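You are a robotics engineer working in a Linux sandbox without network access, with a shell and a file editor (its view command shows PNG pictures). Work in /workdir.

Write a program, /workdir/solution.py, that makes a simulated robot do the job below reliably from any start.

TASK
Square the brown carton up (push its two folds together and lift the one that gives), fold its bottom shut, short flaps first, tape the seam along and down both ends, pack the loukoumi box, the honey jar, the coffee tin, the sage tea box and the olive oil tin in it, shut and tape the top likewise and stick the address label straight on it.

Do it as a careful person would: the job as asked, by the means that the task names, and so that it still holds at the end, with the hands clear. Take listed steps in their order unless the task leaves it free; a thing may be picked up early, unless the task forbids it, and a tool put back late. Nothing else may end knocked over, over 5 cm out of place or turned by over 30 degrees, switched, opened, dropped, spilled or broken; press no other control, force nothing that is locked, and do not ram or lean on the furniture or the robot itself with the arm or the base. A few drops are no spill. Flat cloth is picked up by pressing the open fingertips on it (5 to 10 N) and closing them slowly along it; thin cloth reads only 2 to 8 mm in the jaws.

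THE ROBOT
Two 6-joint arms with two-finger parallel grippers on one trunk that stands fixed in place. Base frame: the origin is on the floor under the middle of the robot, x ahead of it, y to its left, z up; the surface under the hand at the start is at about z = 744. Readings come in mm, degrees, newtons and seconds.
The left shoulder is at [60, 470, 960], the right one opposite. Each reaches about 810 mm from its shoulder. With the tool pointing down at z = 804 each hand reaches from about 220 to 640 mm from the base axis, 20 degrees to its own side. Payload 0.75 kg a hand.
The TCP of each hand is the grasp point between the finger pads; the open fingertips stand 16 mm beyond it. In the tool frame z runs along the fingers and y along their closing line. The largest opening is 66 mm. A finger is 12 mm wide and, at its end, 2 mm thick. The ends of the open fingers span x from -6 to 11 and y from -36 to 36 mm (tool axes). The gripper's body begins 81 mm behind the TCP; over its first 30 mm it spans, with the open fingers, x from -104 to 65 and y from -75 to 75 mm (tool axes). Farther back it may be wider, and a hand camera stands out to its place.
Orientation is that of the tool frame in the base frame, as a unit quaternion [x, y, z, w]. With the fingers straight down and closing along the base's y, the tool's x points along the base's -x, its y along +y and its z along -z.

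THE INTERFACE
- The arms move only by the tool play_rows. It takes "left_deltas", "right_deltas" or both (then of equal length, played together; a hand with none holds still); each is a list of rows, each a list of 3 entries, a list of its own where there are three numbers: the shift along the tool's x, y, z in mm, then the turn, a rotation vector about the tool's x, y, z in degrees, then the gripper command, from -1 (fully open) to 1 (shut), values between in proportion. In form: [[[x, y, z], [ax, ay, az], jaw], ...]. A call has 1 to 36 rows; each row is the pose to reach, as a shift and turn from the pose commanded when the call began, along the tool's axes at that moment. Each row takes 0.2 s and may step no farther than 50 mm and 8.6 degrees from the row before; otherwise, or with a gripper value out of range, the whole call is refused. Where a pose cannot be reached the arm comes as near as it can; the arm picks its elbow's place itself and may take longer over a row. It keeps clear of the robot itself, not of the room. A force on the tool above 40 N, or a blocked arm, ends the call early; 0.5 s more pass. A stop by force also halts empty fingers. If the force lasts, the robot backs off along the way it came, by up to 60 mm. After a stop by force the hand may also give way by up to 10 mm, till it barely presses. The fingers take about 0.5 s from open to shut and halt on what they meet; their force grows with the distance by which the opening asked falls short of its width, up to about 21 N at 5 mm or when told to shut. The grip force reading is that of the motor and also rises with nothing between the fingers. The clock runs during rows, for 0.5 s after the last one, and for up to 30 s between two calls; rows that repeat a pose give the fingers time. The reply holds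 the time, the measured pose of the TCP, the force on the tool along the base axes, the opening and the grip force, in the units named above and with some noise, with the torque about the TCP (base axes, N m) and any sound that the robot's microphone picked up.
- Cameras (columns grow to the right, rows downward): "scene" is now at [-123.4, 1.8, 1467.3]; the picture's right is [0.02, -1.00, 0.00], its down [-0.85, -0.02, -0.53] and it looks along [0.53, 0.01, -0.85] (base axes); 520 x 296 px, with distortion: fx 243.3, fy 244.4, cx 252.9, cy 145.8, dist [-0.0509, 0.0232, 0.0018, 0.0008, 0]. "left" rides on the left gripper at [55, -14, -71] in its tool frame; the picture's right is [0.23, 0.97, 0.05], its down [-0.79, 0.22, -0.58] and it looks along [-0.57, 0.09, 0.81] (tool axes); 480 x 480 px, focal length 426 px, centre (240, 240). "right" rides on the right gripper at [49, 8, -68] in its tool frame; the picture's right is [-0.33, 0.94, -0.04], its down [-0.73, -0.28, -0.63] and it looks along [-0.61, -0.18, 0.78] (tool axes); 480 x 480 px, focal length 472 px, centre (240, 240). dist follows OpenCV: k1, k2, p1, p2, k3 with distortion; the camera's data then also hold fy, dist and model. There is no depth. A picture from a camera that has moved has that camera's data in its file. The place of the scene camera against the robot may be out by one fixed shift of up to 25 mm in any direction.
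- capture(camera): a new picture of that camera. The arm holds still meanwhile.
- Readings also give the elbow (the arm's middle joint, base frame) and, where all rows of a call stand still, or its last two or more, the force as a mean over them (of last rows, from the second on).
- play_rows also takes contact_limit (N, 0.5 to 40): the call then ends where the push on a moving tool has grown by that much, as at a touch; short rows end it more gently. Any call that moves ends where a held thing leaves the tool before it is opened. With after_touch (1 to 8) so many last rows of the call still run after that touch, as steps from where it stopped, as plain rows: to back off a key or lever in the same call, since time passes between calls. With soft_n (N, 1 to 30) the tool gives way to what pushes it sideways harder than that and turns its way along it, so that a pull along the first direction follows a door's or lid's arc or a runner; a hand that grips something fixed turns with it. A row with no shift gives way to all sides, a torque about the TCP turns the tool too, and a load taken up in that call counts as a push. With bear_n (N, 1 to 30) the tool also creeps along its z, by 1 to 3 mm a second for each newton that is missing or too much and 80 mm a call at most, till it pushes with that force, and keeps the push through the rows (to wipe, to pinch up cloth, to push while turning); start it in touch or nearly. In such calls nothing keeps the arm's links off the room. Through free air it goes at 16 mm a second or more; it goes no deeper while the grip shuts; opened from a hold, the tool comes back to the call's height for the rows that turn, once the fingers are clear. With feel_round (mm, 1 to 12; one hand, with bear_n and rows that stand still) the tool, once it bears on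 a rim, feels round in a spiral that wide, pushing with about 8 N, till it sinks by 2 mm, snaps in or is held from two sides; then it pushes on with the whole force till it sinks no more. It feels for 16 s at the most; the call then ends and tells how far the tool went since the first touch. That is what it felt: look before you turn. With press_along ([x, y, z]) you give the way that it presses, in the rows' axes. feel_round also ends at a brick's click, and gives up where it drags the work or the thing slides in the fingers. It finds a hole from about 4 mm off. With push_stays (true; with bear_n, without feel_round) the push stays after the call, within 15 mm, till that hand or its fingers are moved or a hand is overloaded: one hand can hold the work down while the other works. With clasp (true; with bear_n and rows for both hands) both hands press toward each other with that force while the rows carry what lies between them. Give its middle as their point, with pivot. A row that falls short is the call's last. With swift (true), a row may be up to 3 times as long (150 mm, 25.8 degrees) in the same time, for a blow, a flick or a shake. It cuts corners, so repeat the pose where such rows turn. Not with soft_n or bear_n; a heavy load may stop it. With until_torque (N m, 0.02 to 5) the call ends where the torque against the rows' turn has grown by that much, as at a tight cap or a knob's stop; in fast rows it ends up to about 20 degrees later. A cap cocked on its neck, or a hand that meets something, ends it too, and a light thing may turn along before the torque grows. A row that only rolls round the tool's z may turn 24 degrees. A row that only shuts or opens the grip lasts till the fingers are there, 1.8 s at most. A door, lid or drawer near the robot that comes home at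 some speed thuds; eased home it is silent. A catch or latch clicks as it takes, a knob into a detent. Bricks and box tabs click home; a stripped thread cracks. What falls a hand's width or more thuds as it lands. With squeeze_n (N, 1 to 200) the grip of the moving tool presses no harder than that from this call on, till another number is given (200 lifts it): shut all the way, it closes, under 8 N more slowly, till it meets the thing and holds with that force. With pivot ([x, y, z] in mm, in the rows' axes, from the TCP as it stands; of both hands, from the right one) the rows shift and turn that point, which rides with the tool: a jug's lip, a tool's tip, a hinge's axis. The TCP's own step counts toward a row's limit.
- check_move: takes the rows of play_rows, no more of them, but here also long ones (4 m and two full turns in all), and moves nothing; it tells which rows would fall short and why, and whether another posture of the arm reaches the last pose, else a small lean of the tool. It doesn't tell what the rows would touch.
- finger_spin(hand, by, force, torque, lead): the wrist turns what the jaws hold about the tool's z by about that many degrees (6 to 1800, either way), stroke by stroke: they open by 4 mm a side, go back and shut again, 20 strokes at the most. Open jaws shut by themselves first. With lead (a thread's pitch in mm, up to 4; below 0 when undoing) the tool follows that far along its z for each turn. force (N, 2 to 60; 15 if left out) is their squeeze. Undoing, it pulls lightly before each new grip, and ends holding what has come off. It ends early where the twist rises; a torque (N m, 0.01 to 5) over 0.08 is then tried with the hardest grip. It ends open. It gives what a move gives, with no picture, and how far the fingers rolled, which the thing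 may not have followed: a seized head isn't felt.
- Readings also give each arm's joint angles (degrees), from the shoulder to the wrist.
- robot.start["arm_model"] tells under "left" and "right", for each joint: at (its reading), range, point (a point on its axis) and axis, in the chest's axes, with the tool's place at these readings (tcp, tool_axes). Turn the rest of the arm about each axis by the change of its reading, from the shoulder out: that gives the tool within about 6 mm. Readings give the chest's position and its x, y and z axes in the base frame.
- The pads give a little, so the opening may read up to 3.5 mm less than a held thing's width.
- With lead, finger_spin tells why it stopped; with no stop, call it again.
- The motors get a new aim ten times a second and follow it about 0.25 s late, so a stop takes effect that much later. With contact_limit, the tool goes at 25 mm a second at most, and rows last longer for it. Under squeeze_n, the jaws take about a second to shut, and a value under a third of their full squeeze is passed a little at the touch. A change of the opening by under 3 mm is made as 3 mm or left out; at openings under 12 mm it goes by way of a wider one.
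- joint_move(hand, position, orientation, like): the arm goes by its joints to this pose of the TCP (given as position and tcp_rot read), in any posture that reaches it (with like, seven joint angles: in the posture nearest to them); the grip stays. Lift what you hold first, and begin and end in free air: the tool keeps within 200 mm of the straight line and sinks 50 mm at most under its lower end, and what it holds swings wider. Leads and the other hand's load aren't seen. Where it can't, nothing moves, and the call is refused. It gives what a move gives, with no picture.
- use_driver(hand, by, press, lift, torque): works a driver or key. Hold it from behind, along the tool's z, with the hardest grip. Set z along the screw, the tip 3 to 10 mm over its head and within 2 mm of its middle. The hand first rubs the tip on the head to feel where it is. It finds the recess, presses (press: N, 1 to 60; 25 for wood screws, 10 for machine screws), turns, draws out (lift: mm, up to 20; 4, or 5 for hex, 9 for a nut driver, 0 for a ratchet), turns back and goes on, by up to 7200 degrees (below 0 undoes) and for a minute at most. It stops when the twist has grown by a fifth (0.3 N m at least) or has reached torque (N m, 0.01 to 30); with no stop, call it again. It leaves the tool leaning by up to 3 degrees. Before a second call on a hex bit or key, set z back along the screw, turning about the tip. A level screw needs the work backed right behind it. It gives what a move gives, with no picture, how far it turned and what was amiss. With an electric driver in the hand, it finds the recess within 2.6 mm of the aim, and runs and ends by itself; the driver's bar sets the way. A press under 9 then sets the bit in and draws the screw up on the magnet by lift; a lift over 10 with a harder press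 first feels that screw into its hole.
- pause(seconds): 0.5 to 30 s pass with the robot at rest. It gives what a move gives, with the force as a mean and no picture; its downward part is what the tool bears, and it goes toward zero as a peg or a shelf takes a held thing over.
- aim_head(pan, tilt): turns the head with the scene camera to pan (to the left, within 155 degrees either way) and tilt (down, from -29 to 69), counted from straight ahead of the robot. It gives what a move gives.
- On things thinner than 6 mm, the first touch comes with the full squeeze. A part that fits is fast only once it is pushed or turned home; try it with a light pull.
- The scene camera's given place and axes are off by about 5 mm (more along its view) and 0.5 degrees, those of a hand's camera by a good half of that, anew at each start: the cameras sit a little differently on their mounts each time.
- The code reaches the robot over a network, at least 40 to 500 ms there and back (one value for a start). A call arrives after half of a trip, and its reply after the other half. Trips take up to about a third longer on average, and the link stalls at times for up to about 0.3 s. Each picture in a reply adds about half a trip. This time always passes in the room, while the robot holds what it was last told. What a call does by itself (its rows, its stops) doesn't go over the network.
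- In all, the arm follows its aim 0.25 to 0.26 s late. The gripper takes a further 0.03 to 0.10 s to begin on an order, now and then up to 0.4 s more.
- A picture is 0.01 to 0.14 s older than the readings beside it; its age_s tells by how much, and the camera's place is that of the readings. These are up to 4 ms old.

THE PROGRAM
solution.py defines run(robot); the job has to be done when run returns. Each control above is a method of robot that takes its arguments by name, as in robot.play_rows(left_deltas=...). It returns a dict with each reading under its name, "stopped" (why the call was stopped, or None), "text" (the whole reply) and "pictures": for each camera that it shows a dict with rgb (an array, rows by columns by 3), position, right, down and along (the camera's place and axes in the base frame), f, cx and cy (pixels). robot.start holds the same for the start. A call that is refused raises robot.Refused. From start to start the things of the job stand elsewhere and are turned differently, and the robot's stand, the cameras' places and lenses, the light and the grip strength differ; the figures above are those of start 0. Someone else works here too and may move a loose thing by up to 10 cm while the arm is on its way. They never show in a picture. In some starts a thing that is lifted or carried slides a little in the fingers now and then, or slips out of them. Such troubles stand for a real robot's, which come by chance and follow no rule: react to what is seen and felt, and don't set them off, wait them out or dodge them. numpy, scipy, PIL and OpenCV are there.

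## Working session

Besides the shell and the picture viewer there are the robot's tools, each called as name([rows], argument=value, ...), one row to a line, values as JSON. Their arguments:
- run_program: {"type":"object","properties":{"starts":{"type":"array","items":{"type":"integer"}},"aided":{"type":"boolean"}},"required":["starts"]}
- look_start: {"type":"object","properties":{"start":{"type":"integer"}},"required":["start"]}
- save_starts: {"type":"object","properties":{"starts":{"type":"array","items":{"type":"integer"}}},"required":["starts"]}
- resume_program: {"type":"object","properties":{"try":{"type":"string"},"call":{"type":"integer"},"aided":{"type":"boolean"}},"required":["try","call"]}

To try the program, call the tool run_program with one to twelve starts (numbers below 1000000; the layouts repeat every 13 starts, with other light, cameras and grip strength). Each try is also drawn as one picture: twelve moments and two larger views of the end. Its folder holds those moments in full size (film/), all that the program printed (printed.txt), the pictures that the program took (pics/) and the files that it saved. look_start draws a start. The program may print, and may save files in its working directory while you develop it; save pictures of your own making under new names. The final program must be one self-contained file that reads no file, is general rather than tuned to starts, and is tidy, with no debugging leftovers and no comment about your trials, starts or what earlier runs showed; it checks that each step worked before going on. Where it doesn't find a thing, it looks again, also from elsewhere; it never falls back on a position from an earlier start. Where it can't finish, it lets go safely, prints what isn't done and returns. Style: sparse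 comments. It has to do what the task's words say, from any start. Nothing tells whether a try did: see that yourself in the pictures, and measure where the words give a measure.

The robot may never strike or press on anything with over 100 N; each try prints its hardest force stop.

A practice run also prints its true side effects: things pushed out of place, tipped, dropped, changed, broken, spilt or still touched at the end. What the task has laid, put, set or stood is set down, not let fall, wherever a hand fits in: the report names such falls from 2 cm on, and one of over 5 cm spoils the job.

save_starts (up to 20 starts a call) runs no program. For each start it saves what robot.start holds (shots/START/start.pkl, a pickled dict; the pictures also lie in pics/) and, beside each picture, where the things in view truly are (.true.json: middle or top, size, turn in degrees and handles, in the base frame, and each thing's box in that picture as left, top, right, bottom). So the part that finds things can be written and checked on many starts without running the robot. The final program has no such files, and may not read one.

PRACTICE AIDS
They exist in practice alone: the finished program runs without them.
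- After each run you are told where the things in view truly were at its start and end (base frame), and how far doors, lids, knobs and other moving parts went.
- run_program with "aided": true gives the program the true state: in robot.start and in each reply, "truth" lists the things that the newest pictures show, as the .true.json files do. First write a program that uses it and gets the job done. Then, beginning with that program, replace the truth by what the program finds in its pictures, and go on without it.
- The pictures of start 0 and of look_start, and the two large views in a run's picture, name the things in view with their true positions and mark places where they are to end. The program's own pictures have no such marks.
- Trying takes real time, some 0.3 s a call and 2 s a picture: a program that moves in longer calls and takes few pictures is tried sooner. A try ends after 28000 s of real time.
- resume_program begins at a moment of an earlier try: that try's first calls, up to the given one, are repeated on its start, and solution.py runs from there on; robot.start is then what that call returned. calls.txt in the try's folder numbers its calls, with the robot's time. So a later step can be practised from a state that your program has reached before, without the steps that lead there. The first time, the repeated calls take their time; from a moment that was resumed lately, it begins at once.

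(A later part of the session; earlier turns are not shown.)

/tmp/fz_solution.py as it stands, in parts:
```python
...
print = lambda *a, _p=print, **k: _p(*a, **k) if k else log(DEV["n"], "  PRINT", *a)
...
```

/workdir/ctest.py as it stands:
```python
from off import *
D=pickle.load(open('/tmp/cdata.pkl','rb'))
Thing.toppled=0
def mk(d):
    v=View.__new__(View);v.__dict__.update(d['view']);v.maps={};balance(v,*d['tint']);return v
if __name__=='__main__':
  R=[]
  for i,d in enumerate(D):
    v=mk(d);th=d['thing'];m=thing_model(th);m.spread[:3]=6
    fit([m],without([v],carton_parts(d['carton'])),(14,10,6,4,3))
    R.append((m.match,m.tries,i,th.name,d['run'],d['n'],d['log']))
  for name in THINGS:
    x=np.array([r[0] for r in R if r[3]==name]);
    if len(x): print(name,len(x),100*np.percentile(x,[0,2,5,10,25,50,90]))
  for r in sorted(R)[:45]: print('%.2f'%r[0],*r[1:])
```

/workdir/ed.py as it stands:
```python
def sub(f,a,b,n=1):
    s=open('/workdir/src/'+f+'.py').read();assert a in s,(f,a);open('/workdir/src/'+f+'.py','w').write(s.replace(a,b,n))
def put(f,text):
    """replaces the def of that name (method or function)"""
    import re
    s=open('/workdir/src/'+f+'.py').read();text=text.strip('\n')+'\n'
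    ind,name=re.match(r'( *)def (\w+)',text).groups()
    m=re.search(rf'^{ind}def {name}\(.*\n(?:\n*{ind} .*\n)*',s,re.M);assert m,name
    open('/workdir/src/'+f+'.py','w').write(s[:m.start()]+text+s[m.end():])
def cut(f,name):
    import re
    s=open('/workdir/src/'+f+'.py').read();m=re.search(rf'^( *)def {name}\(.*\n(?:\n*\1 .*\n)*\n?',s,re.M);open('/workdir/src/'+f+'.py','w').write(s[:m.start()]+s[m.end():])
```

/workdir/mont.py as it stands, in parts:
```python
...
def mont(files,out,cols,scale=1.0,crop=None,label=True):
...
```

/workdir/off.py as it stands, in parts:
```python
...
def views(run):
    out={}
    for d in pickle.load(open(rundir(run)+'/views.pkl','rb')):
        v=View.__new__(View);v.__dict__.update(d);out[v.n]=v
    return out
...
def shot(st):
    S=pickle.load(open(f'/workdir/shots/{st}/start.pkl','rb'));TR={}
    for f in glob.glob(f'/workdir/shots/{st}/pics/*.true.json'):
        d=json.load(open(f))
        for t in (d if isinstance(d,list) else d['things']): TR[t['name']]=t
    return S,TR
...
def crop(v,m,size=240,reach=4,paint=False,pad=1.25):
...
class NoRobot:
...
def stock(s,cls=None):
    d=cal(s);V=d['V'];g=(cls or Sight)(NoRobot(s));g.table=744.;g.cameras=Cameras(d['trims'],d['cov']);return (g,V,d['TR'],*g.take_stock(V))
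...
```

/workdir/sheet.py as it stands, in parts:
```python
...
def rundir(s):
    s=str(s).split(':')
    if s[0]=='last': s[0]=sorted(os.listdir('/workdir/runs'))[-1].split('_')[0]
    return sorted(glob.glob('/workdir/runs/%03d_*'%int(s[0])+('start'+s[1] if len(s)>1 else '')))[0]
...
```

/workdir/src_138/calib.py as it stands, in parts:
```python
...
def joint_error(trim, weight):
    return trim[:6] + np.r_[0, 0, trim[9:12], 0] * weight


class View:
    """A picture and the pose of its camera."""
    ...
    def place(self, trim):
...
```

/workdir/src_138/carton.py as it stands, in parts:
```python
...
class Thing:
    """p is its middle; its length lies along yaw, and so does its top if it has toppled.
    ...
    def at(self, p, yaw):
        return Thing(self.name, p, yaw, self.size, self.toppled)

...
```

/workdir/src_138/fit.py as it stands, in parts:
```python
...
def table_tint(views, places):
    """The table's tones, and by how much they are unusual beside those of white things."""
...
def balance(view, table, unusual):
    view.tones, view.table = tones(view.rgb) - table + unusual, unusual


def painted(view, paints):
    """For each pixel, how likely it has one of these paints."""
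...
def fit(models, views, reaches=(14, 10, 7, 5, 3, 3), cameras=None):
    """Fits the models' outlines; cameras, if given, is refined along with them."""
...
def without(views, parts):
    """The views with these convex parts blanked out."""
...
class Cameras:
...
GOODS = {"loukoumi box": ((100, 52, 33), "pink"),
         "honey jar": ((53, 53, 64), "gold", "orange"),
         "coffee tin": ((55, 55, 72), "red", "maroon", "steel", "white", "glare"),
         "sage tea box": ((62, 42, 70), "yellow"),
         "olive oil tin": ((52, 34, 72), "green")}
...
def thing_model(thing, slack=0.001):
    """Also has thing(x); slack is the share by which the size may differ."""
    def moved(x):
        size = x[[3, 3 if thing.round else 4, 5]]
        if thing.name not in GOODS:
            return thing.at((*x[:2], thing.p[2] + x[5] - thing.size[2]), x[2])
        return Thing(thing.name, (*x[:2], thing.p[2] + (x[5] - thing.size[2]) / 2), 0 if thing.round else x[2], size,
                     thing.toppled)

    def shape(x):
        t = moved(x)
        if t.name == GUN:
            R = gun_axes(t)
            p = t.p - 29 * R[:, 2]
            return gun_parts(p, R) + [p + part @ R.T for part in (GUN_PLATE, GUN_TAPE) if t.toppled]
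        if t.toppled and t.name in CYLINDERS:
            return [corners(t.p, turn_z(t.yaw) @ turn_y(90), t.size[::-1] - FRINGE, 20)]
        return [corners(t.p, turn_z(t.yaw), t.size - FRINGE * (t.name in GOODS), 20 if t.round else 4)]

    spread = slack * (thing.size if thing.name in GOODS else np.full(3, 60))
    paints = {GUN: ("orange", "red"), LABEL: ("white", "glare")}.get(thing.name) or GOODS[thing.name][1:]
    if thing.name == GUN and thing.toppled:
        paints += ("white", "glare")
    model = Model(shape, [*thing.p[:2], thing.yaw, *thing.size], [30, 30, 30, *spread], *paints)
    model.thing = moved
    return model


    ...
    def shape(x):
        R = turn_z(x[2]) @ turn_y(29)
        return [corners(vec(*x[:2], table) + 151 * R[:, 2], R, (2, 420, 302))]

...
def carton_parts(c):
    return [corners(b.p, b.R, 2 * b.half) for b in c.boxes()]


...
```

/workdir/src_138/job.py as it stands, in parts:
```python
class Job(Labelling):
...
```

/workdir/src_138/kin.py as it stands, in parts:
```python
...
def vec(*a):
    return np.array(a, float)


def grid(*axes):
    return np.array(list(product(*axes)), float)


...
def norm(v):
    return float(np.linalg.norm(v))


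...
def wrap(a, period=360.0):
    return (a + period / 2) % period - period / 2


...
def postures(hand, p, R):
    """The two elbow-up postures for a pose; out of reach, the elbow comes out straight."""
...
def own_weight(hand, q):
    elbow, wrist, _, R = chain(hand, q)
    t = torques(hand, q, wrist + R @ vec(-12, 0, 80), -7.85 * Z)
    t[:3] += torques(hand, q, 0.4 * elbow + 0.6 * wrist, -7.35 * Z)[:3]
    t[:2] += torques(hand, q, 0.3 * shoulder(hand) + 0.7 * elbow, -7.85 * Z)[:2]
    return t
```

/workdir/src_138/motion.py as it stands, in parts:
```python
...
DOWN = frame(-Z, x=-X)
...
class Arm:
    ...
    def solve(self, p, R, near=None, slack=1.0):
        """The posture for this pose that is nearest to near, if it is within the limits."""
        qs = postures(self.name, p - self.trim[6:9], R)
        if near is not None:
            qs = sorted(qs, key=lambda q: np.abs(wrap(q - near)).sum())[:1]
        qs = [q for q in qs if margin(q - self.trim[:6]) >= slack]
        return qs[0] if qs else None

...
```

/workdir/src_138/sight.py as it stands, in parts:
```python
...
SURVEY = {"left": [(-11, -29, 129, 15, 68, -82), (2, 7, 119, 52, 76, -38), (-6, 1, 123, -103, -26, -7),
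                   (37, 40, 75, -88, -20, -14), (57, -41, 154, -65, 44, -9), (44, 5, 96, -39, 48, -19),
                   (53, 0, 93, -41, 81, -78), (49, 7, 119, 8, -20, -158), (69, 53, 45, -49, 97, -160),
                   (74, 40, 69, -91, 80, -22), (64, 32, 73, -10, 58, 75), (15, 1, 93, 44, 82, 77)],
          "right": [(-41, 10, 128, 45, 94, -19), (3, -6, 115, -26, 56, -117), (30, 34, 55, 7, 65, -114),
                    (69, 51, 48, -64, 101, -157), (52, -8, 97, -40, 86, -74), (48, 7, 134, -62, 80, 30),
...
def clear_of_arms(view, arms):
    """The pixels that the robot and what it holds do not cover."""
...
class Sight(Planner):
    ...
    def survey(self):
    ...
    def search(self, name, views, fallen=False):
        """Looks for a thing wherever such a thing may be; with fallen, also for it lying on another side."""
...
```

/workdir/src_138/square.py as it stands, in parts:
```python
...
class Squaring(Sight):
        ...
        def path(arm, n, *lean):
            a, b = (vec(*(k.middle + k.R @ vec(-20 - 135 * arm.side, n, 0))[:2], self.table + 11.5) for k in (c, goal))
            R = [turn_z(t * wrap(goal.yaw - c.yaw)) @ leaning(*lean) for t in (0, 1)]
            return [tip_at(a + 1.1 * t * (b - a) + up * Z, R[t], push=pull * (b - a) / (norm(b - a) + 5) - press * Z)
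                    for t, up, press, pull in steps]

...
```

```bash
cd /workdir && sed -i "s/^def mk(d):/Thing.toppled=0\ndef mk(d):/" ctest.py && time python3 ctest.py
```

```text
loukoumi box 143 [ 0.   0.  70.7 95.7 96.3 97.  97.5]
honey jar 130 [ 0.   7.8 37.4 47.3 71.3 85.3 95.5]
coffee tin 147 [ 0.  19.  29.3 42.2 66.3 79.1 92.4]
sage tea box 149 [ 0.  38.2 68.  77.9 94.4 96.5 97.3]
olive oil tin 137 [ 0.  62.9 80.2 86.3 94.5 96.2 97. ]
0.00 0 197 olive oil tin 106_start50 501 0 0 0 0.00/0 true 0 0 1
0.00 0 198 olive oil tin 106_start50 520 0 0 0 0.00/0 true 0 0 1
0.00 81 672 honey jar 127_start204 343 False 0.00/81 true 43 -63 1
0.00 83 348 honey jar 112_start183 344 False 0.00/83 true -95 -18 0
0.00 87 479 coffee tin 119_start195 370 False 0.00/87 true -8 -86 0
0.00 92 657 sage tea box 124_start72 391 False 0.00/92 true -50 -47 0
0.00 98 569 sage tea box 121_start64 425 False 0.00/98 true -81 -36 -1
0.00 103 182 sage tea box 101_start51 570 False 0.00/103 true 90 40 -1
0.00 108 162 loukoumi box 101_start50 310 False 0.00/108 true 6 -89 1
0.00 110 233 loukoumi box 108_start177 323 False 0.00/110 true 17 -72 0
0.00 118 63 loukoumi box 098_start27 343 False 0.00/118 true -15 -91 0
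0.00 137 681 loukoumi box 127_start205 326 False 0.00/137 true 11 -56 0
0.02 90 97 loukoumi box 099_start29 422 False 0.01/90 true 6 77 0
0.06 96 609 loukoumi box 124_start197 349 False 0.06/96 true -25 -66 0
0.06 93 414 honey jar 115_start191 327 False 0.06/93 true -33 -65 1
0.07 101 526 coffee tin 121_start163 344 False 0.07/101 true -78 61 0
0.09 75 586 honey jar 124_start166 358 False 0.09/75 true -22 43 -1
0.15 84 101 coffee tin 099_start29 498 -1 -2 0 0.19/81 true -1 -1 4
0.15 70 416 honey jar 115_start191 363 2 -2 0 0.15/70 true 0 -2 -1
0.19 95 86 coffee tin 098_start37 403 -2 2 0 0.16/95 true 0 1 3
0.21 95 85 coffee tin 098_start37 379 False 0.14/95 true 0 0 3
0.27 75 418 coffee tin 115_start191 391 1 1 0 0.27/75 true 0 0 1
0.27 111 90 coffee tin 099_start27 340 -1 -1 0 0.27/109 true 1 0 5
0.28 110 100 coffee tin 099_start29 485 1 -1 0 0.26/111 true 0 1 4
0.30 80 155 honey jar 101_start48 386 1 0 0 0.30/80 true 1 -3 1
0.32 70 701 coffee tin 127_start209 390 -1 -3 0 0.32/70 true 0 -4 0
0.35 95 71 coffee tin 098_start31 341 2 2 0 0.49/96 true 0 1 -1
0.35 79 351 coffee tin 112_start183 397 -1 0 0 0.35/79 true 0 -2 0
0.36 71 118 honey jar 099_start34 359 2 -1 0 0.36/71 true 2 -2 0
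0.39 93 536 honey jar 121_start164 349 0 -1 0 0.39/93 true 0 0 0
0.39 81 91 coffee tin 099_start27 353 0 -1 0 0.38/81 true 1 -1 5
0.40 90 392 sage tea box 115_start187 389 0 -1 0 0.40/90 true -1 0 0
0.40 62 205 coffee tin 107_start50 430 2 -2 0 0.40/62 true 2 -4 0
0.40 81 576 honey jar 124_start165 337 3 -3 0 0.40/81 true 0 -4 0
0.42 74 487 honey jar 119_start196 342 0 -1 0 0.42/74 true 1 0 0
0.42 76 625 coffee tin 124_start66 391 -2 1 0 0.42/76 true -2 0 0
0.42 78 157 coffee tin 101_start48 414 0 2 0 0.42/78 true -1 0 1
0.42 78 623 honey jar 124_start66 363 2 -2 0 0.42/78 true 2 -2 -1
0.42 89 390 coffee tin 115_start187 360 1 -2 0 0.42/89 true 0 -1 -1
0.43 78 216 honey jar 108_start170 383 1 -5 0 0.43/78 true 2 -3 -1
0.44 99 320 honey jar 112_start178 401 -2 -2 0 0.44/99 true -3 -1 1
0.46 82 675 coffee tin 127_start204 397 6 -4 0 0.46/82 true 6 -5 1
0.46 88 409 coffee tin 115_start190 375 -3 -1 0 0.46/88 true -3 0 0
0.48 104 271 honey jar 109_start178 330 2 -2 0 0.48/104 true 0 0 1
0.49 79 218 coffee tin 108_start170 416 -1 0 0 0.49/79 true 1 -1 0
real	0m33.010s
user	0m31.388s
sys	0m1.700s
```

```bash
cd /workdir && cat > ctest2.py <<'E'
from ctest import *
import re
R=[];ims={}
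for i,d in enumerate(D):
    v=mk(d);th=d['thing'];m=thing_model(th);m.spread[:3]=6
    v=without([v],carton_parts(d['carton']))[0]
    fit([m],[v],(14,10,6,4,3))
    ins=v.free&~without([v],m.shape(m.x))[0].free
    if not ins.any(): continue
    t=re.search(r'true (\S+) (\S+)',d['log'] or '');mv=t and np.hypot(float(t[1]),float(t[2]))
    R.append((m.match,painted(v,m.paints)[ins].mean(),painted(v,('table',))[ins].mean(),norm((m.x-m.mean)[:2]),mv or 0,i,th.name))
    if m.match<0.41: ims[i]=(crop(v,m,200),crop(v,m,200,paint=True))
f=lambda r:print('m %.2f paint %.2f table %.2f shift %.0f moved %.0f'%r[:5],*r[5:])
print('moved');[f(r) for r in sorted(R) if r[4]>15]
S=[r for r in R if r[4]<=15]
print('still, low match');[f(r) for r in sorted(S)[:12]]
print('still, low paint');[f(r) for r in sorted(S,key=lambda r:r[1])[:8]]
print('still, high table');[f(r) for r in sorted(S,key=lambda r:-r[2])[:8]]
k=[r[5] for r in sorted(S)[:12]]
mont([ims[i][j] for h in (k[:6],k[6:]) for j in (0,1) for i in h],'v/a.png',6,1)
E
python3 ctest2.py
```

```text
moved
m 0.00 paint 0.00 table 0.99 shift 0 moved 89 569 sage tea box
m 0.00 paint 0.00 table 0.99 shift 0 moved 98 182 sage tea box
m 0.00 paint 0.00 table 0.99 shift 0 moved 69 657 sage tea box
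m 0.00 paint 0.00 table 0.99 shift 0 moved 97 348 honey jar
m 0.00 paint 0.00 table 0.99 shift 0 moved 89 162 loukoumi box
m 0.00 paint 0.00 table 0.97 shift 0 moved 86 479 coffee tin
m 0.00 paint 0.00 table 0.92 shift 0 moved 74 233 loukoumi box
m 0.00 paint 0.01 table 0.98 shift 0 moved 76 672 honey jar
m 0.00 paint 0.01 table 0.98 shift 0 moved 92 63 loukoumi box
m 0.00 paint 0.38 table 0.59 shift 1 moved 57 681 loukoumi box
m 0.02 paint 0.02 table 0.90 shift 2 moved 77 97 loukoumi box
m 0.06 paint 0.24 table 0.73 shift 8 moved 71 609 loukoumi box
m 0.06 paint 0.08 table 0.88 shift 11 moved 73 414 honey jar
m 0.07 paint 0.01 table 0.86 shift 5 moved 99 526 coffee tin
m 0.09 paint 0.39 table 0.43 shift 3 moved 48 586 honey jar
still, low match
m 0.15 paint 0.75 table 0.40 shift 2 moved 1 101 coffee tin
m 0.15 paint 0.80 table 0.01 shift 3 moved 2 416 honey jar
m 0.19 paint 0.47 table 0.37 shift 3 moved 1 86 coffee tin
m 0.21 paint 0.49 table 0.36 shift 3 moved 0 85 coffee tin
m 0.27 paint 0.69 table 0.71 shift 2 moved 0 418 coffee tin
m 0.27 paint 0.80 table 0.12 shift 2 moved 1 90 coffee tin
m 0.28 paint 0.80 table 0.17 shift 2 moved 1 100 coffee tin
m 0.30 paint 0.87 table 0.00 shift 1 moved 3 155 honey jar
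m 0.32 paint 0.95 table 0.51 shift 3 moved 4 701 coffee tin
m 0.35 paint 0.85 table 0.63 shift 3 moved 1 71 coffee tin
m 0.35 paint 0.57 table 0.83 shift 1 moved 2 351 coffee tin
m 0.36 paint 0.85 table 0.00 shift 2 moved 3 118 honey jar
still, low paint
m 0.97 paint 0.32 table 0.00 shift 1 moved 2 251 sage tea box
m 0.66 paint 0.38 table 0.05 shift 2 moved 0 292 coffee tin
m 0.51 paint 0.39 table 0.22 shift 8 moved 10 161 olive oil tin
m 0.96 paint 0.40 table 0.01 shift 0 moved 0 29 sage tea box
m 0.94 paint 0.40 table 0.00 shift 3 moved 4 30 sage tea box
m 0.40 paint 0.43 table 0.01 shift 1 moved 1 392 sage tea box
m 0.97 paint 0.45 table 0.00 shift 2 moved 4 639 sage tea box
m 0.70 paint 0.46 table 0.02 shift 3 moved 3 293 coffee tin
still, high table
m 0.58 paint 0.66 table 0.88 shift 3 moved 4 264 coffee tin
m 0.35 paint 0.57 table 0.83 shift 1 moved 2 351 coffee tin
m 0.75 paint 0.88 table 0.81 shift 1 moved 2 655 coffee tin
m 0.62 paint 0.75 table 0.73 shift 1 moved 1 509 coffee tin
m 0.91 paint 0.88 table 0.72 shift 2 moved 1 57 coffee tin
m 0.65 paint 0.77 table 0.71 shift 3 moved 1 282 coffee tin
m 0.27 paint 0.69 table 0.71 shift 2 moved 0 418 coffee tin
m 0.89 paint 0.89 table 0.70 shift 1 moved 0 56 coffee tin
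```

View /workdir/v/a.png

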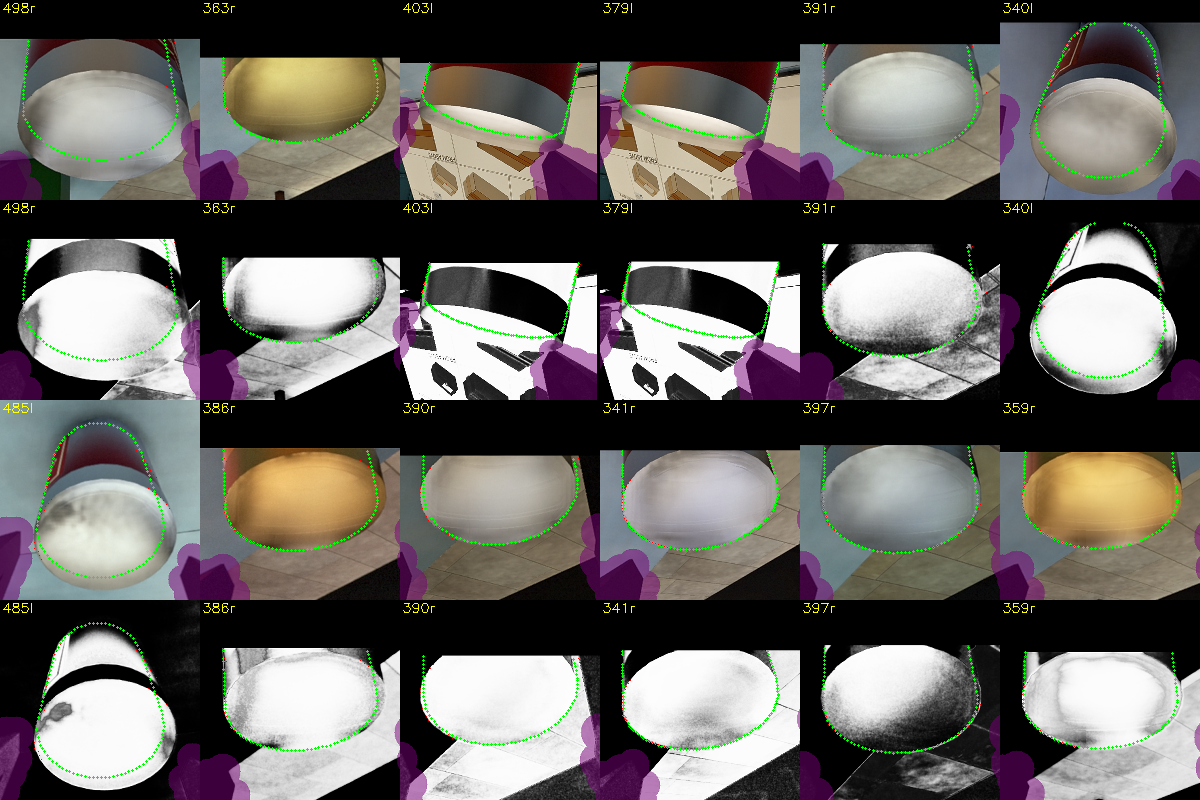

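```bash
cd /workdir && cat > c220.py <<'E'
from off import *
P='runs/138_start220/pics/'
def ld(n):
    d=json.load(open(P+f'{n:03d}_right.json'));d['rgb']=cv2.imread(P+f'{n:03d}_right.png')[:,:,::-1];v=View(d);v.hand='right';return v
S=[ld(n) for n in (43,47,50,53,55,58,61,64,68,71,73,75)]
tint=table_tint(S,grid(range(330,720,8),range(-620,380,8),[735]));print(tint)
ims=[]
for n in (405,428,454,478,500,522):
    v=ld(n);balance(v,*tint);p=painted(v,GOODS['coffee tin'][1:])
    m=np.zeros((480,480),np.uint8);cv2.fillConvexPoly(m,np.int32([(97,0),(350,0),(372,90),(330,150),(220,186),(120,165),(92,120)]),1)
    print(n,p[m>0].mean());ims+=[v.rgb[:,:,::-1],np.dstack([(p*255).astype(np.uint8)]*3)]
mont(ims[::2]+ims[1::2],'v/a.png',6,.42)
E
python3 c220.py
```

```text
(array([-0.1,  0.2,  5.1], dtype=float32), array([-0.,  0., -0.], dtype=float32))
405 0.8024784
428 0.79909307
454 0.8061909
478 0.7316654
500 0.7679751
522 0.77904874
```

View /workdir/v/a.png

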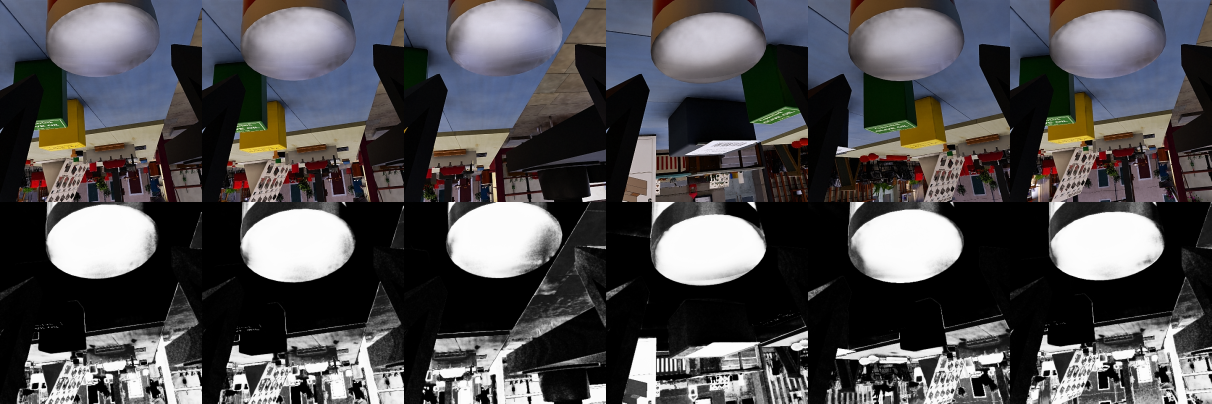

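save_starts(starts=[220])

```text
shots/220: start.pkl, pics/000_scene.true.json, pics/000_right.true.json, pics/000_left.true.json
```

```bash
cd /workdir && cat > refit.py <<'E'
from off import *
def loader(run,st):
    g=Job(NoRobot(st));P=rundir(f'{run}:{st}')+'/pics/'
    def ld(f,q0=None):
        d=json.load(open(f[:-3]+'json'));d['rgb']=cv2.imread(f)[:,:,::-1];h=f[:-4].split('_')[-1];arm=getattr(g,h,None)
        if arm:
            v=View(d);R=v.R@arm.mount[1].T;qs=postures(h,v.p-R@arm.mount[0],R)
            arm.q=max(qs,key=margin) if q0 is None else min(qs,key=lambda q:norm(wrap(q-q0)))
            arm.true_q=arm.q+joint_error(arm.trim,own_weight(h,arm.q))
        v=View(d,arm)
        if g.cameras: g.cameras.place([v]);balance(v,*g.tints[v.hand])
        v.free=clear_of_arms(v,g.arms)
        for a in g.arms: a.true_q=a.solve(vec(330,480*a.side,1040),DOWN)
        return v
    F=sorted(glob.glob(P+'*.png'))[3:28];Q=SURVEY['left']+SURVEY['right']+[None]
    for a in g.arms: a.true_q=a.solve(vec(330,480*a.side,1040),DOWN)
    V=[ld(f,q and vec(*q)) for f,q in zip(F,Q)];g.table=744.;g.tour=lambda:V;g.call=g.park=g.jump=lambda *a,**k:None
    try: g.survey()
    except Exception as e: print('EX',e)
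    return g,V,lambda n:ld(glob.glob(P+f'{n:03d}_*.png')[0])
if __name__=='__main__':
    g,V,ld=loader(138,220);TR=shot(220)[1];print(g.table)
    for k in GOODS: print(k,g.things[k].p,g.things[k].size,TR[k]['centre'],TR[k]['size'])
    t=g.things['coffee tin'];m=thing_model(t);ims=[im for im in (crop(v,m,200) for v in V) if im is not None][:12]
    for n in (405,428,454,478,500,522):
        v=ld(n);m=thing_model(t.at((358,28,t.p[2]),0));m.spread[:3]=6;fit([m],[v],(14,10,6,4,3));print(n,m.match,m.x);ims.append(crop(v,m,200))
    mont(ims,'v/a.png',6,1)
E
sed -n 76,84p src/sight.py; time python3 refit.py
```

```text
        self.take_stock(views)
        for arm in self.arms:
            arm.trim = self.cameras.x[self.cameras.columns(arm.name)]
            self.jump(arm, arm.aim.p, arm.aim.R, arm.solve(arm.aim.p, arm.aim.R, arm.aim_q))

    def take_stock(self, views):
        """Finds the table's colour and all things, and trues the cameras on them."""
        middle = grid(range(330, 720, 8), range(-620, 380, 8), [self.table])
        self.tints = {hand: table_tint([v for v in views if v.hand == hand], middle) for hand in (*SIDE, None)}
738.8614999123035
loukoumi box [328.7 169.5 756.6] [103.2  53.7  35.3] [324.0, 170.0, 754.0] [103.0, 53.0, 35.0]
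honey jar [506.4 299.7 770.9] [51.8 51.8 63.8] [502.0, 300.0, 768.0] [53.0, 53.0, 64.0]
coffee tin [306.2 334.3 770.3] [52.  52.  62.7] [301.0, 334.0, 771.0] [53.0, 53.0, 69.0]
sage tea box [435.  263.2 774.8] [64.2 43.8 71.8] [430.0, 264.0, 772.0] [64.0, 43.0, 72.0]
olive oil tin [430.4 141.  773.2] [49.8 33.2 68.6] [426.0, 141.0, 771.0] [50.0, 33.0, 69.0]
405 0.42696629213483145 [362.   42.7   0.   52.   52.   62.7]
428 0.42391304347826086 [361.5  43.    0.   52.   52.   62.7]
454 0.33707865168539325 [357.1  41.5   0.   52.   52.   62.7]
478 0.3617021276595745 [375.7  31.8   0.   52.   52.   62.7]
500 0.43478260869565216 [366.4  42.4   0.   52.   52.   62.7]
522 0.4175824175824176 [361.8  45.1   0.   52.   52.   62.7]
real	0m18.650s
user	0m21.242s
sys	0m0.434s
```

View /workdir/v/a.png

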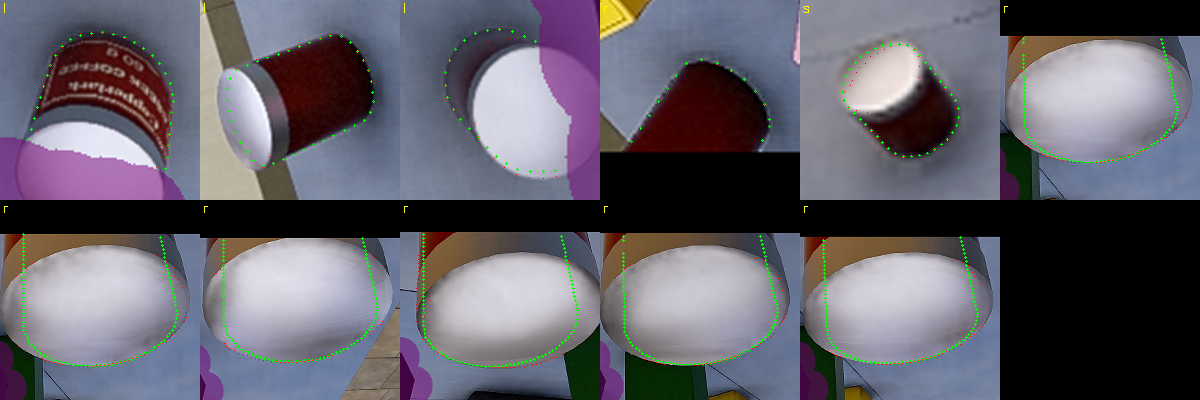

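```bash
cd /workdir && ls cal/*.pkl | grep -v '/g' | wc -l; nproc; cat > ratio.py <<'E'
from off import *
S={k:[] for k in GOODS}
for f in glob.glob('shots/*'):
    TR=shot(f.split('/')[1])[1]
    for k in GOODS:
        if k in TR: S[k].append(TR[k]['size'])
for f in glob.glob('cal/[0-9]*.pkl'):
    TR=pickle.load(open(f,'rb'))['TR']
    for k in GOODS:
        if k in TR: S[k].append(TR[k]['size'])
np.set_printoptions(precision=3)
for k,s in S.items():
    s=np.array(s);m=s.mean(0);sc=(s/m).mean(1);print(k,len(s),m,GOODS[k][0],'scale',sc.min().round(3),sc.max().round(3),'resid',np.abs(s-sc[:,None]*m).max(0))
E
python3 ratio.py; grep -n "thing_model" src/*.py | grep -v dev; sed -n '/^class Thing/,/^class\|^def /p' src/carton.py; ls *.py | tr '\n' ' '
```

```text
22
2
loukoumi box 91 [100.341  51.945  33.978] (100, 52, 33) scale 0.921 1.062 resid [0.851 0.578 0.37 ]
honey jar 91 [52.758 52.758 64.264] (53, 53, 64) scale 0.953 1.055 resid [1.581 1.581 3.851]
coffee tin 91 [55.209 55.209 72.363] (55, 55, 72) scale 0.924 1.072 resid [0.214 0.214 0.562]
sage tea box 91 [62.176 42.077 70.132] (62, 42, 70) scale 0.923 1.067 resid [0.418 0.256 0.407]
olive oil tin 91 [52.352 34.121 72.363] (52, 34, 72) scale 0.927 1.077 resid [0.523 0.374 0.507]
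src/fit.py:276:def thing_model(thing, slack=0.001):
src/sight.py:115:            return thing_model(thing, 0.001 if name in self.things else 0.06)
src/sight.py:172:        models = [thing_model(thing) for key, thing in self.things.items() if key != name and key in self.room]
src/sight.py:224:            old = thing_model(self.things[name])
src/sight.py:253:        model = thing_model(self.things[name])
src/sight.py:288:        model = thing_model(thing)
class Thing:
    """p is its middle; its length lies along yaw, and so does its top if it has toppled.

    For the tape gun, toppled is the angle by which it has rolled over."""

    def __init__(self, name, p, yaw, size, toppled=0):
        self.name, self.p, self.yaw, self.size = name, np.asarray(p, float), yaw, np.asarray(size, float)
        self.toppled, self.round = toppled, name in CYLINDERS and not toppled

    def at(self, p, yaw):
        return Thing(self.name, p, yaw, self.size, self.toppled)

    def upright(self):
        h, *base = self.size
        standing = Thing(self.name, self.p + (h - base[1]) / 2 * Z, self.yaw, (max(base), min(base), h))
        return standing if self.toppled else self

    def box(self):
        return Box(self.p, turn_z(self.yaw), self.size * (vec(.9, .9, 1) if self.round else 1))
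ba.py c220.py cdata.py ctest.py ctest2.py design.py dry.py e1.py e2.py e3.py e4.py e5.py e6.py e7.py e8.py e9.py ed.py ends.py f7.py f8.py final_124.py final_138.py jq.py layout.py maps.py mkcal.py mont.py off.py ph.py pick.py ratio.py refit.py rmap.py sc.py sce.py sheet.py solution.py sv.py t.py t1.py t165.py t2.py t3.py t4.py t5.py t6.py t7.py zoom.py 
```

```bash
cd /workdir && cat >> ratio.py <<'E'
from collections import Counter
print(sorted(Counter((s[0],s[2]) for s in S['honey jar']).items()))
E
python3 ratio.py | tail -1; cat > sizes.py <<'E'
from off import *
E={k:[] for k in GOODS}
for f in sorted(glob.glob('runs/*/states.pkl')):
    d=os.path.dirname(f)
    if int(d[5:8])<105: continue
    try:
        S=pickle.load(open(f,'rb'));g=pickle.loads(S[sorted(S)[1]])[0];R=pickle.load(open(d+'/rec.pkl','rb'))
    except Exception as e: continue
    T={}
    for v in pickle.load(open(d+'/views.pkl','rb'))[:25]:
        t=v.get('truth') or {}
        T.update(t if isinstance(t,dict) else {x['name']:x for x in t})
    for k in GOODS:
        if k in T and k in g['things']: E[k].append((*(g['things'][k].size-T[k]['size']),d[5:]))
for k,e in E.items():
    if e: a=np.array([x[:3] for x in e]);print(k,len(a),a.mean(0),a.std(0),a.min(0),a.max(0),[(round(x[2]),x[3]) for x in sorted(e,key=lambda x:x[2])[:5]])
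E
python3 sizes.py; sed -n 1,45p src/dev.py | cut -c1-200
```

```text
[((50.0, 62.0), 9), ((50.0, 65.0), 6), ((50.0, 66.0), 13), ((53.0, 60.0), 6), ((53.0, 62.0), 6), ((53.0, 64.0), 15), ((54.0, 60.0), 8), ((54.0, 67.0), 15), ((56.0, 66.0), 6), ((56.0, 67.0), 7)]
loukoumi box 75 [0.8 1.2 0.3] [0.5 0.4 0.3] [-1.1  0.2 -0.4] [2.  2.  1.1] [(0, '121_start167'), (0, '119_start193'), (0, '106_start50'), (0, '107_start50'), (0, '119_start195')]
honey jar 73 [-0.2 -0.2  0.2] [0.7 0.7 0.6] [-2.3 -2.3 -1.1] [0.8 0.8 1.6] [(-1, '112_start171'), (-1, '109_start171'), (-1, '115_start194'), (-1, '115_start189'), (-1, '124_start197')]
coffee tin 75 [-0.6 -0.6  0.3] [0.4 0.4 0.6] [-1.3 -1.3 -0.9] [0.3 0.3 1.7] [(-1, '119_start196'), (-1, '124_start66'), (-1, '108_start170'), (0, '119_start198'), (0, '121_start163')]
sage tea box 75 [0.7 0.6 0.3] [0.3 0.5 0.6] [-0.2 -0.7 -1.1] [1.5 1.6 1.2] [(-1, '127_start205'), (-1, '121_start165'), (-1, '109_start176'), (-1, '127_start202'), (-1, '124_start72')]
olive oil tin 75 [-0.1  0.2 -0.8] [0.6 0.5 0.5] [-1.4 -1.1 -1.8] [1.6 1.4 0.5] [(-2, '115_start188'), (-2, '116_start188'), (-2, '117_start188'), (-2, '119_start188'), (-2, '108_start175')]


import pickle, json, os, time, traceback, glob
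np.set_printoptions(precision=1, suppress=True, linewidth=190)
LOG = open("log.txt", "w")
REC, VIEWS, TRUTH, STATES, SEEN = [], [], {}, {}, []
DEV = dict(n=0, moved=0, off=None, t0=time.time())
DRY = os.getcwd().startswith("/tmp/dry")
def log(*a): print(*a, file=LOG, flush=True)
def ff(a): return " ".join("%.0f" % k for k in np.atleast_1d(a)).replace("-0", "0")
_call, _look, _check = Rig.call, Sight.look, Rig.check
def dev_call(self, name, **kw):
    DEV["n"] += 1
    r = _call(self, name, **kw)
    for t in r.get("truth", []) if name == "capture" else []:
        TRUTH[t["name"]] = dict(t, n=DEV["n"])
    if name != "capture":
        DEV["moved"] = DEV["n"]
        REC.append(dict(n=DEV["n"], f=name, kw=kw, r={k: v for k, v in r.items() if k not in ("truth", "text")}))
        if r.get("stopped") or r.get("heard"): log(DEV["n"], "  !!", r.get("stopped") or "", r.get("heard") or "")
    return r
def dev_check(self, reply, arms):
    for a in arms:
        log(DEV["n"], a.name[0], "p", a.p.round(), "e", a.p - a.aim.p, logm(a.R @ a.aim.R.T), "q", a.q.round(), "F", a.force.round(), "w", a.width)
        REC[-1][a.name] = dict(q=a.q, true_q=a.true_q, aim_q=a.aim_q, sent=a.sent, p=a.p, R=a.R, aim=(a.aim.p, a.aim.R, a.aim.push), trail=a.trail)
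    _check(self, reply, arms)
def fresh(): return {k: t for k, t in TRUTH.items() if t["n"] >= DEV["moved"]}
def dev_look(self, arm=None):
    v = _look(self, arm)
    v.n, v.truth = DEV["n"], fresh()
    VIEWS.append(dict(vars(v), tones=None, maps={}))
    log(DEV["n"], "pic", arm.name if arm else "scene")
    return v
Rig.call, Sight.look, Rig.check = dev_call, dev_look, dev_check
NAMES = dict(front=FRONT, right=RIGHT, back=BACK, left=LEFT)
def true_carton(guess, truth=None):
    pts, flaps, opening = {}, {}, None
    for k, t in (truth or fresh()).items():
        w = k.split()
        if w[1:2] != ["carton"] or w[-1] == "inside": continue
        key = FRONT if len(w) == 2 else NAMES[w[2]] if w[3] == "wall" else (NAMES[w[2]], HEAD if w[3] == "bottom" else FOOT)
        pts[key] = mine(t["centre"])
        if isinstance(key, tuple): flaps[key] = t["now"]
        elif key: opening = 180 - t["now"] if key == BACK else t["now"]
    if len(pts) < 3 or opening is None: return None
```

```bash
cd /workdir && cat > t220.py <<'E'
from refit import *
import off
g,V,ld=loader(138,220)
rest=without(V,carton_parts(g.carton))
m=thing_model(Thing('coffee tin',(306,334,g.table+36),0,(55,55,72)),0.06)
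for r in (26,20,14,10,7,5,3,8,5,4,3):
    fit([m],rest,(r,));print(r,m.x,round(m.match,2))
del g.things['coffee tin']
m=g.search('coffee tin',rest);print(m.x,m.mean,m.match)
ims=[im for p in (0,1) for im in (crop(v,m,240,8,p) for v in V) if im is not None]
mont(ims,'v/a.png',len(ims)//2,1)
E
python3 t220.py
```

```text
26 [306.  335.    0.   51.   55.   64.3] 0.55
20 [306.1 335.1   0.   51.   55.   62.1] 0.74
14 [306.1 335.1   0.   51.2  55.   61.3] 0.72
10 [306.2 334.9   0.   51.5  55.   60.8] 0.74
7 [306.2 334.8   0.   51.6  55.   60.7] 0.74
5 [306.2 334.7   0.   51.7  55.   60.7] 0.76
3 [306.2 334.5   0.   51.8  55.   60.5] 0.77
8 [306.2 334.6   0.   51.7  55.   60.5] 0.77
5 [306.2 334.6   0.   51.7  55.   60.6] 0.77
4 [306.2 334.5   0.   51.8  55.   60.6] 0.77
3 [306.2 334.4   0.   51.9  55.   60.5] 0.77
[306.2 334.5   0.   51.8  55.   60.5] [304. 340.   0.  55.  55.  72.] 0.7733333333333333
```

View /workdir/v/a.png

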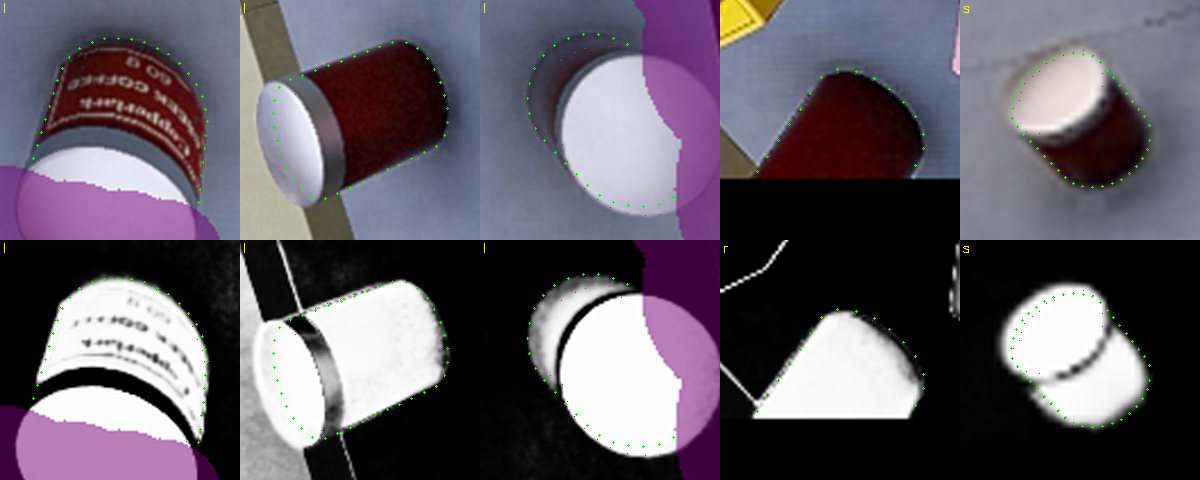

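```bash
cd /workdir && python3 - <<'E'
from ed import *
sub('fit','''    """Also has thing(x); slack is the share by which the size may differ."""
    def moved(x):
        size = x[[3, 3 if thing.round else 4, 5]]
''','''    """Also has thing(x); slack is the share by which the size may differ. Only jars vary in their proportions."""
    def moved(x):
        size = x[[3, 3 if thing.round else 4, 5]] * (1 + x[6] / 100)
''')
sub('fit','''    spread = slack * (thing.size if thing.name in GOODS else np.full(3, 60))
''','''    spread = slack * np.r_[[6 if thing.name in GOODS and "jar" not in thing.name else 60] * 3, 100]
''')
sub('fit','''[*thing.p[:2], thing.yaw, *thing.size], [30''','''[*thing.p[:2], thing.yaw, *thing.size, 0], [30''')
E
python3 refit.py; cat > tsz.py <<'E'
from off import *
E={k:[] for k in GOODS}
for f in sorted(glob.glob('cal/[0-9]*.pkl')):
    s=int(os.path.basename(f)[:-4])
    try: g,V,TR,*_=stock(s)
    except Exception as e: print(s,e);continue
    for k in GOODS:
        if k in TR and k in g.things: E[k].append(g.things[k].size-TR[k]['size'])
        else: print(s,k,'missing')
for k,a in E.items(): a=np.array(a);print(k,len(a),a.mean(0),a.std(0),a.min(0),a.max(0))
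E
time python3 tsz.py
```

```text
738.7478942208103
loukoumi box [328.7 169.4 756. ] [103.3  53.8  35.3] [324.0, 170.0, 754.0] [103.0, 53.0, 35.0]
honey jar [506.5 299.8 771.3] [51.7 51.7 62.7] [502.0, 300.0, 768.0] [53.0, 53.0, 64.0]
coffee tin [306.1 334.1 774.9] [52.6 52.6 69. ] [301.0, 334.0, 771.0] [53.0, 53.0, 69.0]
sage tea box [435.  263.2 774.2] [64.1 43.5 72.7] [430.0, 264.0, 772.0] [64.0, 43.0, 72.0]
olive oil tin [430.2 140.9 774.3] [49.9 32.9 68.1] [426.0, 141.0, 771.0] [50.0, 33.0, 69.0]
405 0.7553191489361702 [363.2  28.4   0.   52.6  52.6  69.   -0. ]
428 0.7835051546391752 [363.   28.3   0.   52.6  52.6  69.    0. ]
454 0.7021276595744681 [362.6  28.5   0.   52.6  52.6  69.    0. ]
478 0.8181818181818182 [362.9  27.8   0.   52.6  52.6  69.    0. ]
500 0.7142857142857143 [363.1  28.    0.   52.6  52.6  69.   -0. ]
522 0.6938775510204082 [363.   28.3   0.   52.6  52.6  69.    0. ]
loukoumi box 13 [1.  1.2 0.1] [0.5 0.4 0.7] [ 0.3  0.5 -0.7] [2.3 1.8 1.3]
honey jar 13 [ 0.1  0.1 -4.2] [0.6 0.6 1.7] [-1. -1. -7.] [ 1.2  1.2 -0.4]
coffee tin 13 [-0.4 -0.4 -0.2] [0.4 0.4 0.8] [-0.8 -0.8 -1.7] [0.5 0.5 1.4]
sage tea box 13 [0.6 0.6 0.5] [0.4 0.4 0.8] [ 0.  -0.3 -0.9] [1.3 1.2 2.3]
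olive oil tin 13 [-0.2  0.2 -0.2] [0.5 0.4 0.6] [-1.  -0.7 -1.1] [1.3 1.  0.9]
real	3m5.964s
user	3m4.869s
sys	0m1.076s
```

```bash
cd /workdir && python3 - <<'E'
from ed import *
sub('fit','''        return Thing(thing.name, (*x[:2], thing.p[2] + (x[5] - thing.size[2]) / 2), 0 if thing.round else x[2], size,
''','''        return Thing(thing.name, (*x[:2], thing.p[2] + (size - thing.size)[2] / 2), 0 if thing.round else x[2], size,
''')
E
python3 refit.py & python3 tsz.py; wait; grep -n "\.x\[\|\.spread\[" src/{sight,label,pack,tape}.py
```

```text
738.8671490601274
loukoumi box [328.7 169.4 756.4] [103.4  53.9  35. ] [324.0, 170.0, 754.0] [103.0, 53.0, 35.0]
honey jar [506.5 299.7 770.9] [51.9 51.9 63.8] [502.0, 300.0, 768.0] [53.0, 53.0, 64.0]
coffee tin [306.3 334.6 772.8] [51.8 51.8 67.7] [301.0, 334.0, 771.0] [53.0, 53.0, 69.0]
sage tea box [435.  263.2 774.9] [64.1 43.6 72. ] [430.0, 264.0, 772.0] [64.0, 43.0, 72.0]
olive oil tin [430.4 140.9 773.4] [49.8 32.8 68.8] [426.0, 141.0, 771.0] [50.0, 33.0, 69.0]
405 0.5869565217391305 [363.2  33.6   0.   51.8  51.8  67.7   0. ]
428 0.5729166666666666 [362.4  33.9   0.   51.8  51.8  67.7   0. ]
454 0.43478260869565216 [360.6  33.6   0.   51.8  51.8  67.7   0. ]
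478 0.5979381443298969 [368.2  29.4   0.   51.8  51.8  67.7   0. ]
500 0.5894736842105263 [364.   33.5   0.   51.8  51.8  67.7   0. ]
522 0.5578947368421052 [362.8  34.7   0.   51.8  51.8  67.7   0. ]
loukoumi box 13 [1.1 1.2 0. ] [0.4 0.4 0.4] [ 0.4  0.5 -0.9] [2.2 1.9 0.6]
honey jar 13 [-0.  -0.  -0.1] [0.6 0.6 0.4] [-0.9 -0.9 -0.8] [1.3 1.3 0.7]
coffee tin 13 [-0.3 -0.3  0. ] [0.3 0.3 0.4] [-0.7 -0.7 -0.7] [0.5 0.5 0.7]
sage tea box 13 [0.6 0.6 0.4] [0.4 0.3 0.5] [ 0.1 -0.1 -0.6] [1.3 1.2 1.1]
olive oil tin 13 [-0.3  0.2 -0.5] [0.5 0.4 0.4] [-0.9 -0.6 -1.3] [ 0.9  1.  -0.1]
src/sight.py:78:            arm.trim = self.cameras.x[self.cameras.columns(arm.name)]
src/sight.py:104:        R = turn_z(leaflet.x[2]) @ turn_y(29)
src/sight.py:105:        self.room = {"leaflet": [Box(vec(*leaflet.x[:2], self.table) + R @ vec(60, 0, 151), R, (140, 450, 320))]}
src/sight.py:220:        self.debug("still", 100 * model.match, model.tries, model.x[:3])  # DEV
src/sight.py:221:        expect(model.match > 0.3 and norm(model.x[:3] * [1, 1, 2]) < 10 or model.tries < 40, "the carton has moved")
src/sight.py:228:                if new.match > 0.5 and new.hits > old.hits + 16 and 12 < norm(new.x[:2] - old.mean[:2]) < 130:
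src/sight.py:229:                    self.debug("lost", name, 100 * new.match, new.x[:3], self.things[name].p)  # DEV
src/sight.py:254:        model.spread[:3] = 8
src/sight.py:289:        model.spread[:3] = 6
src/sight.py:311:        self.hang_gun(*hanging(*model.x[:3]))
src/label.py:72:        return vec(*model.x[:2], at[2]) - at, model.x[2] - self.carton.yaw
```

```bash
cd /workdir && cat > ctest3.py <<'E'
from ctest import *
import re
opts=[(0,0),(1.5,0),(3,0),(3,1),(2,2)];R={o:[] for o in opts};N=[]
for i,d in enumerate(D):
    t=re.search(r'true (\S+) (\S+)',d['log'] or '')
    if not t or int(d['run'][:3])<105 or np.hypot(float(t[1]),float(t[2]))>15: continue
    v=without([mk(d)],carton_parts(d['carton']))[0];th=d['thing'];N.append(th.name)
    for o in opts:
        m=thing_model(th);m.spread[:3]=6;m.spread[5:]+=o
        fit([m],[v],(14,10,6,4,3));R[o].append((norm((m.x-m.mean)[:2]-vec(float(t[1]),float(t[2]))),m.match,norm((m.x-m.mean)[:2])))
N=np.array(N);np.set_printoptions(precision=2)
for k in GOODS:
    for o in opts:
        a=np.array(R[o])[N==k];print(k,o,'err',np.percentile(a[:,0],[50,90,98,100]),'match',np.percentile(a[:,1],[0,2,10,50]),'shift',a[:,2].max().round(1))
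E
time python3 ctest3.py
```

```text
loukoumi box (0, 0) err [1.18 2.68 3.1  4.84] match [0.94 0.95 0.96 0.97] shift 5.1
loukoumi box (1.5, 0) err [1.06 2.15 2.91 3.09] match [0.9  0.95 0.96 0.97] shift 4.9
loukoumi box (3, 0) err [1.11 2.24 2.99 3.42] match [0.9  0.95 0.96 0.97] shift 4.7
loukoumi box (3, 1) err [1.05 2.12 2.96 3.27] match [0.9  0.95 0.96 0.97] shift 4.7
loukoumi box (2, 2) err [1.08 2.22 2.84 3.22] match [0.9  0.95 0.96 0.97] shift 4.7
honey jar (0, 0) err [1.27 2.66 3.5  4.8 ] match [0.15 0.4  0.51 0.85] shift 6.0
honey jar (1.5, 0) err [1.23 2.52 3.02 3.46] match [0.15 0.41 0.52 0.86] shift 4.9
honey jar (3, 0) err [1.29 2.56 3.18 3.44] match [0.14 0.4  0.53 0.86] shift 4.7
honey jar (3, 1) err [1.27 2.63 3.06 3.4 ] match [0.14 0.41 0.54 0.86] shift 4.6
honey jar (2, 2) err [1.23 2.36 3.1  3.34] match [0.14 0.41 0.51 0.85] shift 4.8
coffee tin (0, 0) err [0.9  2.24 3.96 4.64] match [0.27 0.36 0.51 0.79] shift 7.2
coffee tin (1.5, 0) err [0.85 2.23 2.78 4.05] match [0.25 0.4  0.51 0.8 ] shift 7.4
coffee tin (3, 0) err [1.03 2.56 3.4  4.18] match [0.27 0.4  0.51 0.81] shift 7.4
coffee tin (3, 1) err [1.06 2.53 3.31 4.12] match [0.26 0.41 0.51 0.81] shift 7.4
coffee tin (2, 2) err [0.96 2.33 2.84 3.99] match [0.26 0.41 0.51 0.81] shift 7.5
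sage tea box (0, 0) err [1.18 2.28 3.64 4.65] match [0.4  0.67 0.78 0.97] shift 7.6
sage tea box (1.5, 0) err [1.18 2.35 3.22 3.64] match [0.38 0.66 0.79 0.97] shift 6.9
sage tea box (3, 0) err [1.17 2.51 3.58 4.6 ] match [0.41 0.67 0.78 0.97] shift 6.4
sage tea box (3, 1) err [1.16 2.49 3.6  4.8 ] match [0.41 0.66 0.78 0.97] shift 6.4
sage tea box (2, 2) err [1.2  2.35 3.64 4.49] match [0.4  0.66 0.78 0.97] shift 6.1
olive oil tin (0, 0) err [1.06 2.42 4.   8.62] match [0.   0.67 0.87 0.96] shift 8.6
olive oil tin (1.5, 0) err [1.07 2.27 3.42 3.69] match [0.   0.63 0.91 0.96] shift 5.6
olive oil tin (3, 0) err [1.36 2.44 3.15 4.08] match [0.   0.62 0.89 0.96] shift 5.8
olive oil tin (3, 1) err [1.32 2.43 3.13 4.03] match [0.   0.63 0.89 0.96] shift 5.7
olive oil tin (2, 2) err [1.18 2.26 3.05 3.83] match [0.   0.62 0.89 0.96] shift 5.5
real	0m37.605s
user	0m36.056s
sys	0m1.634s
```

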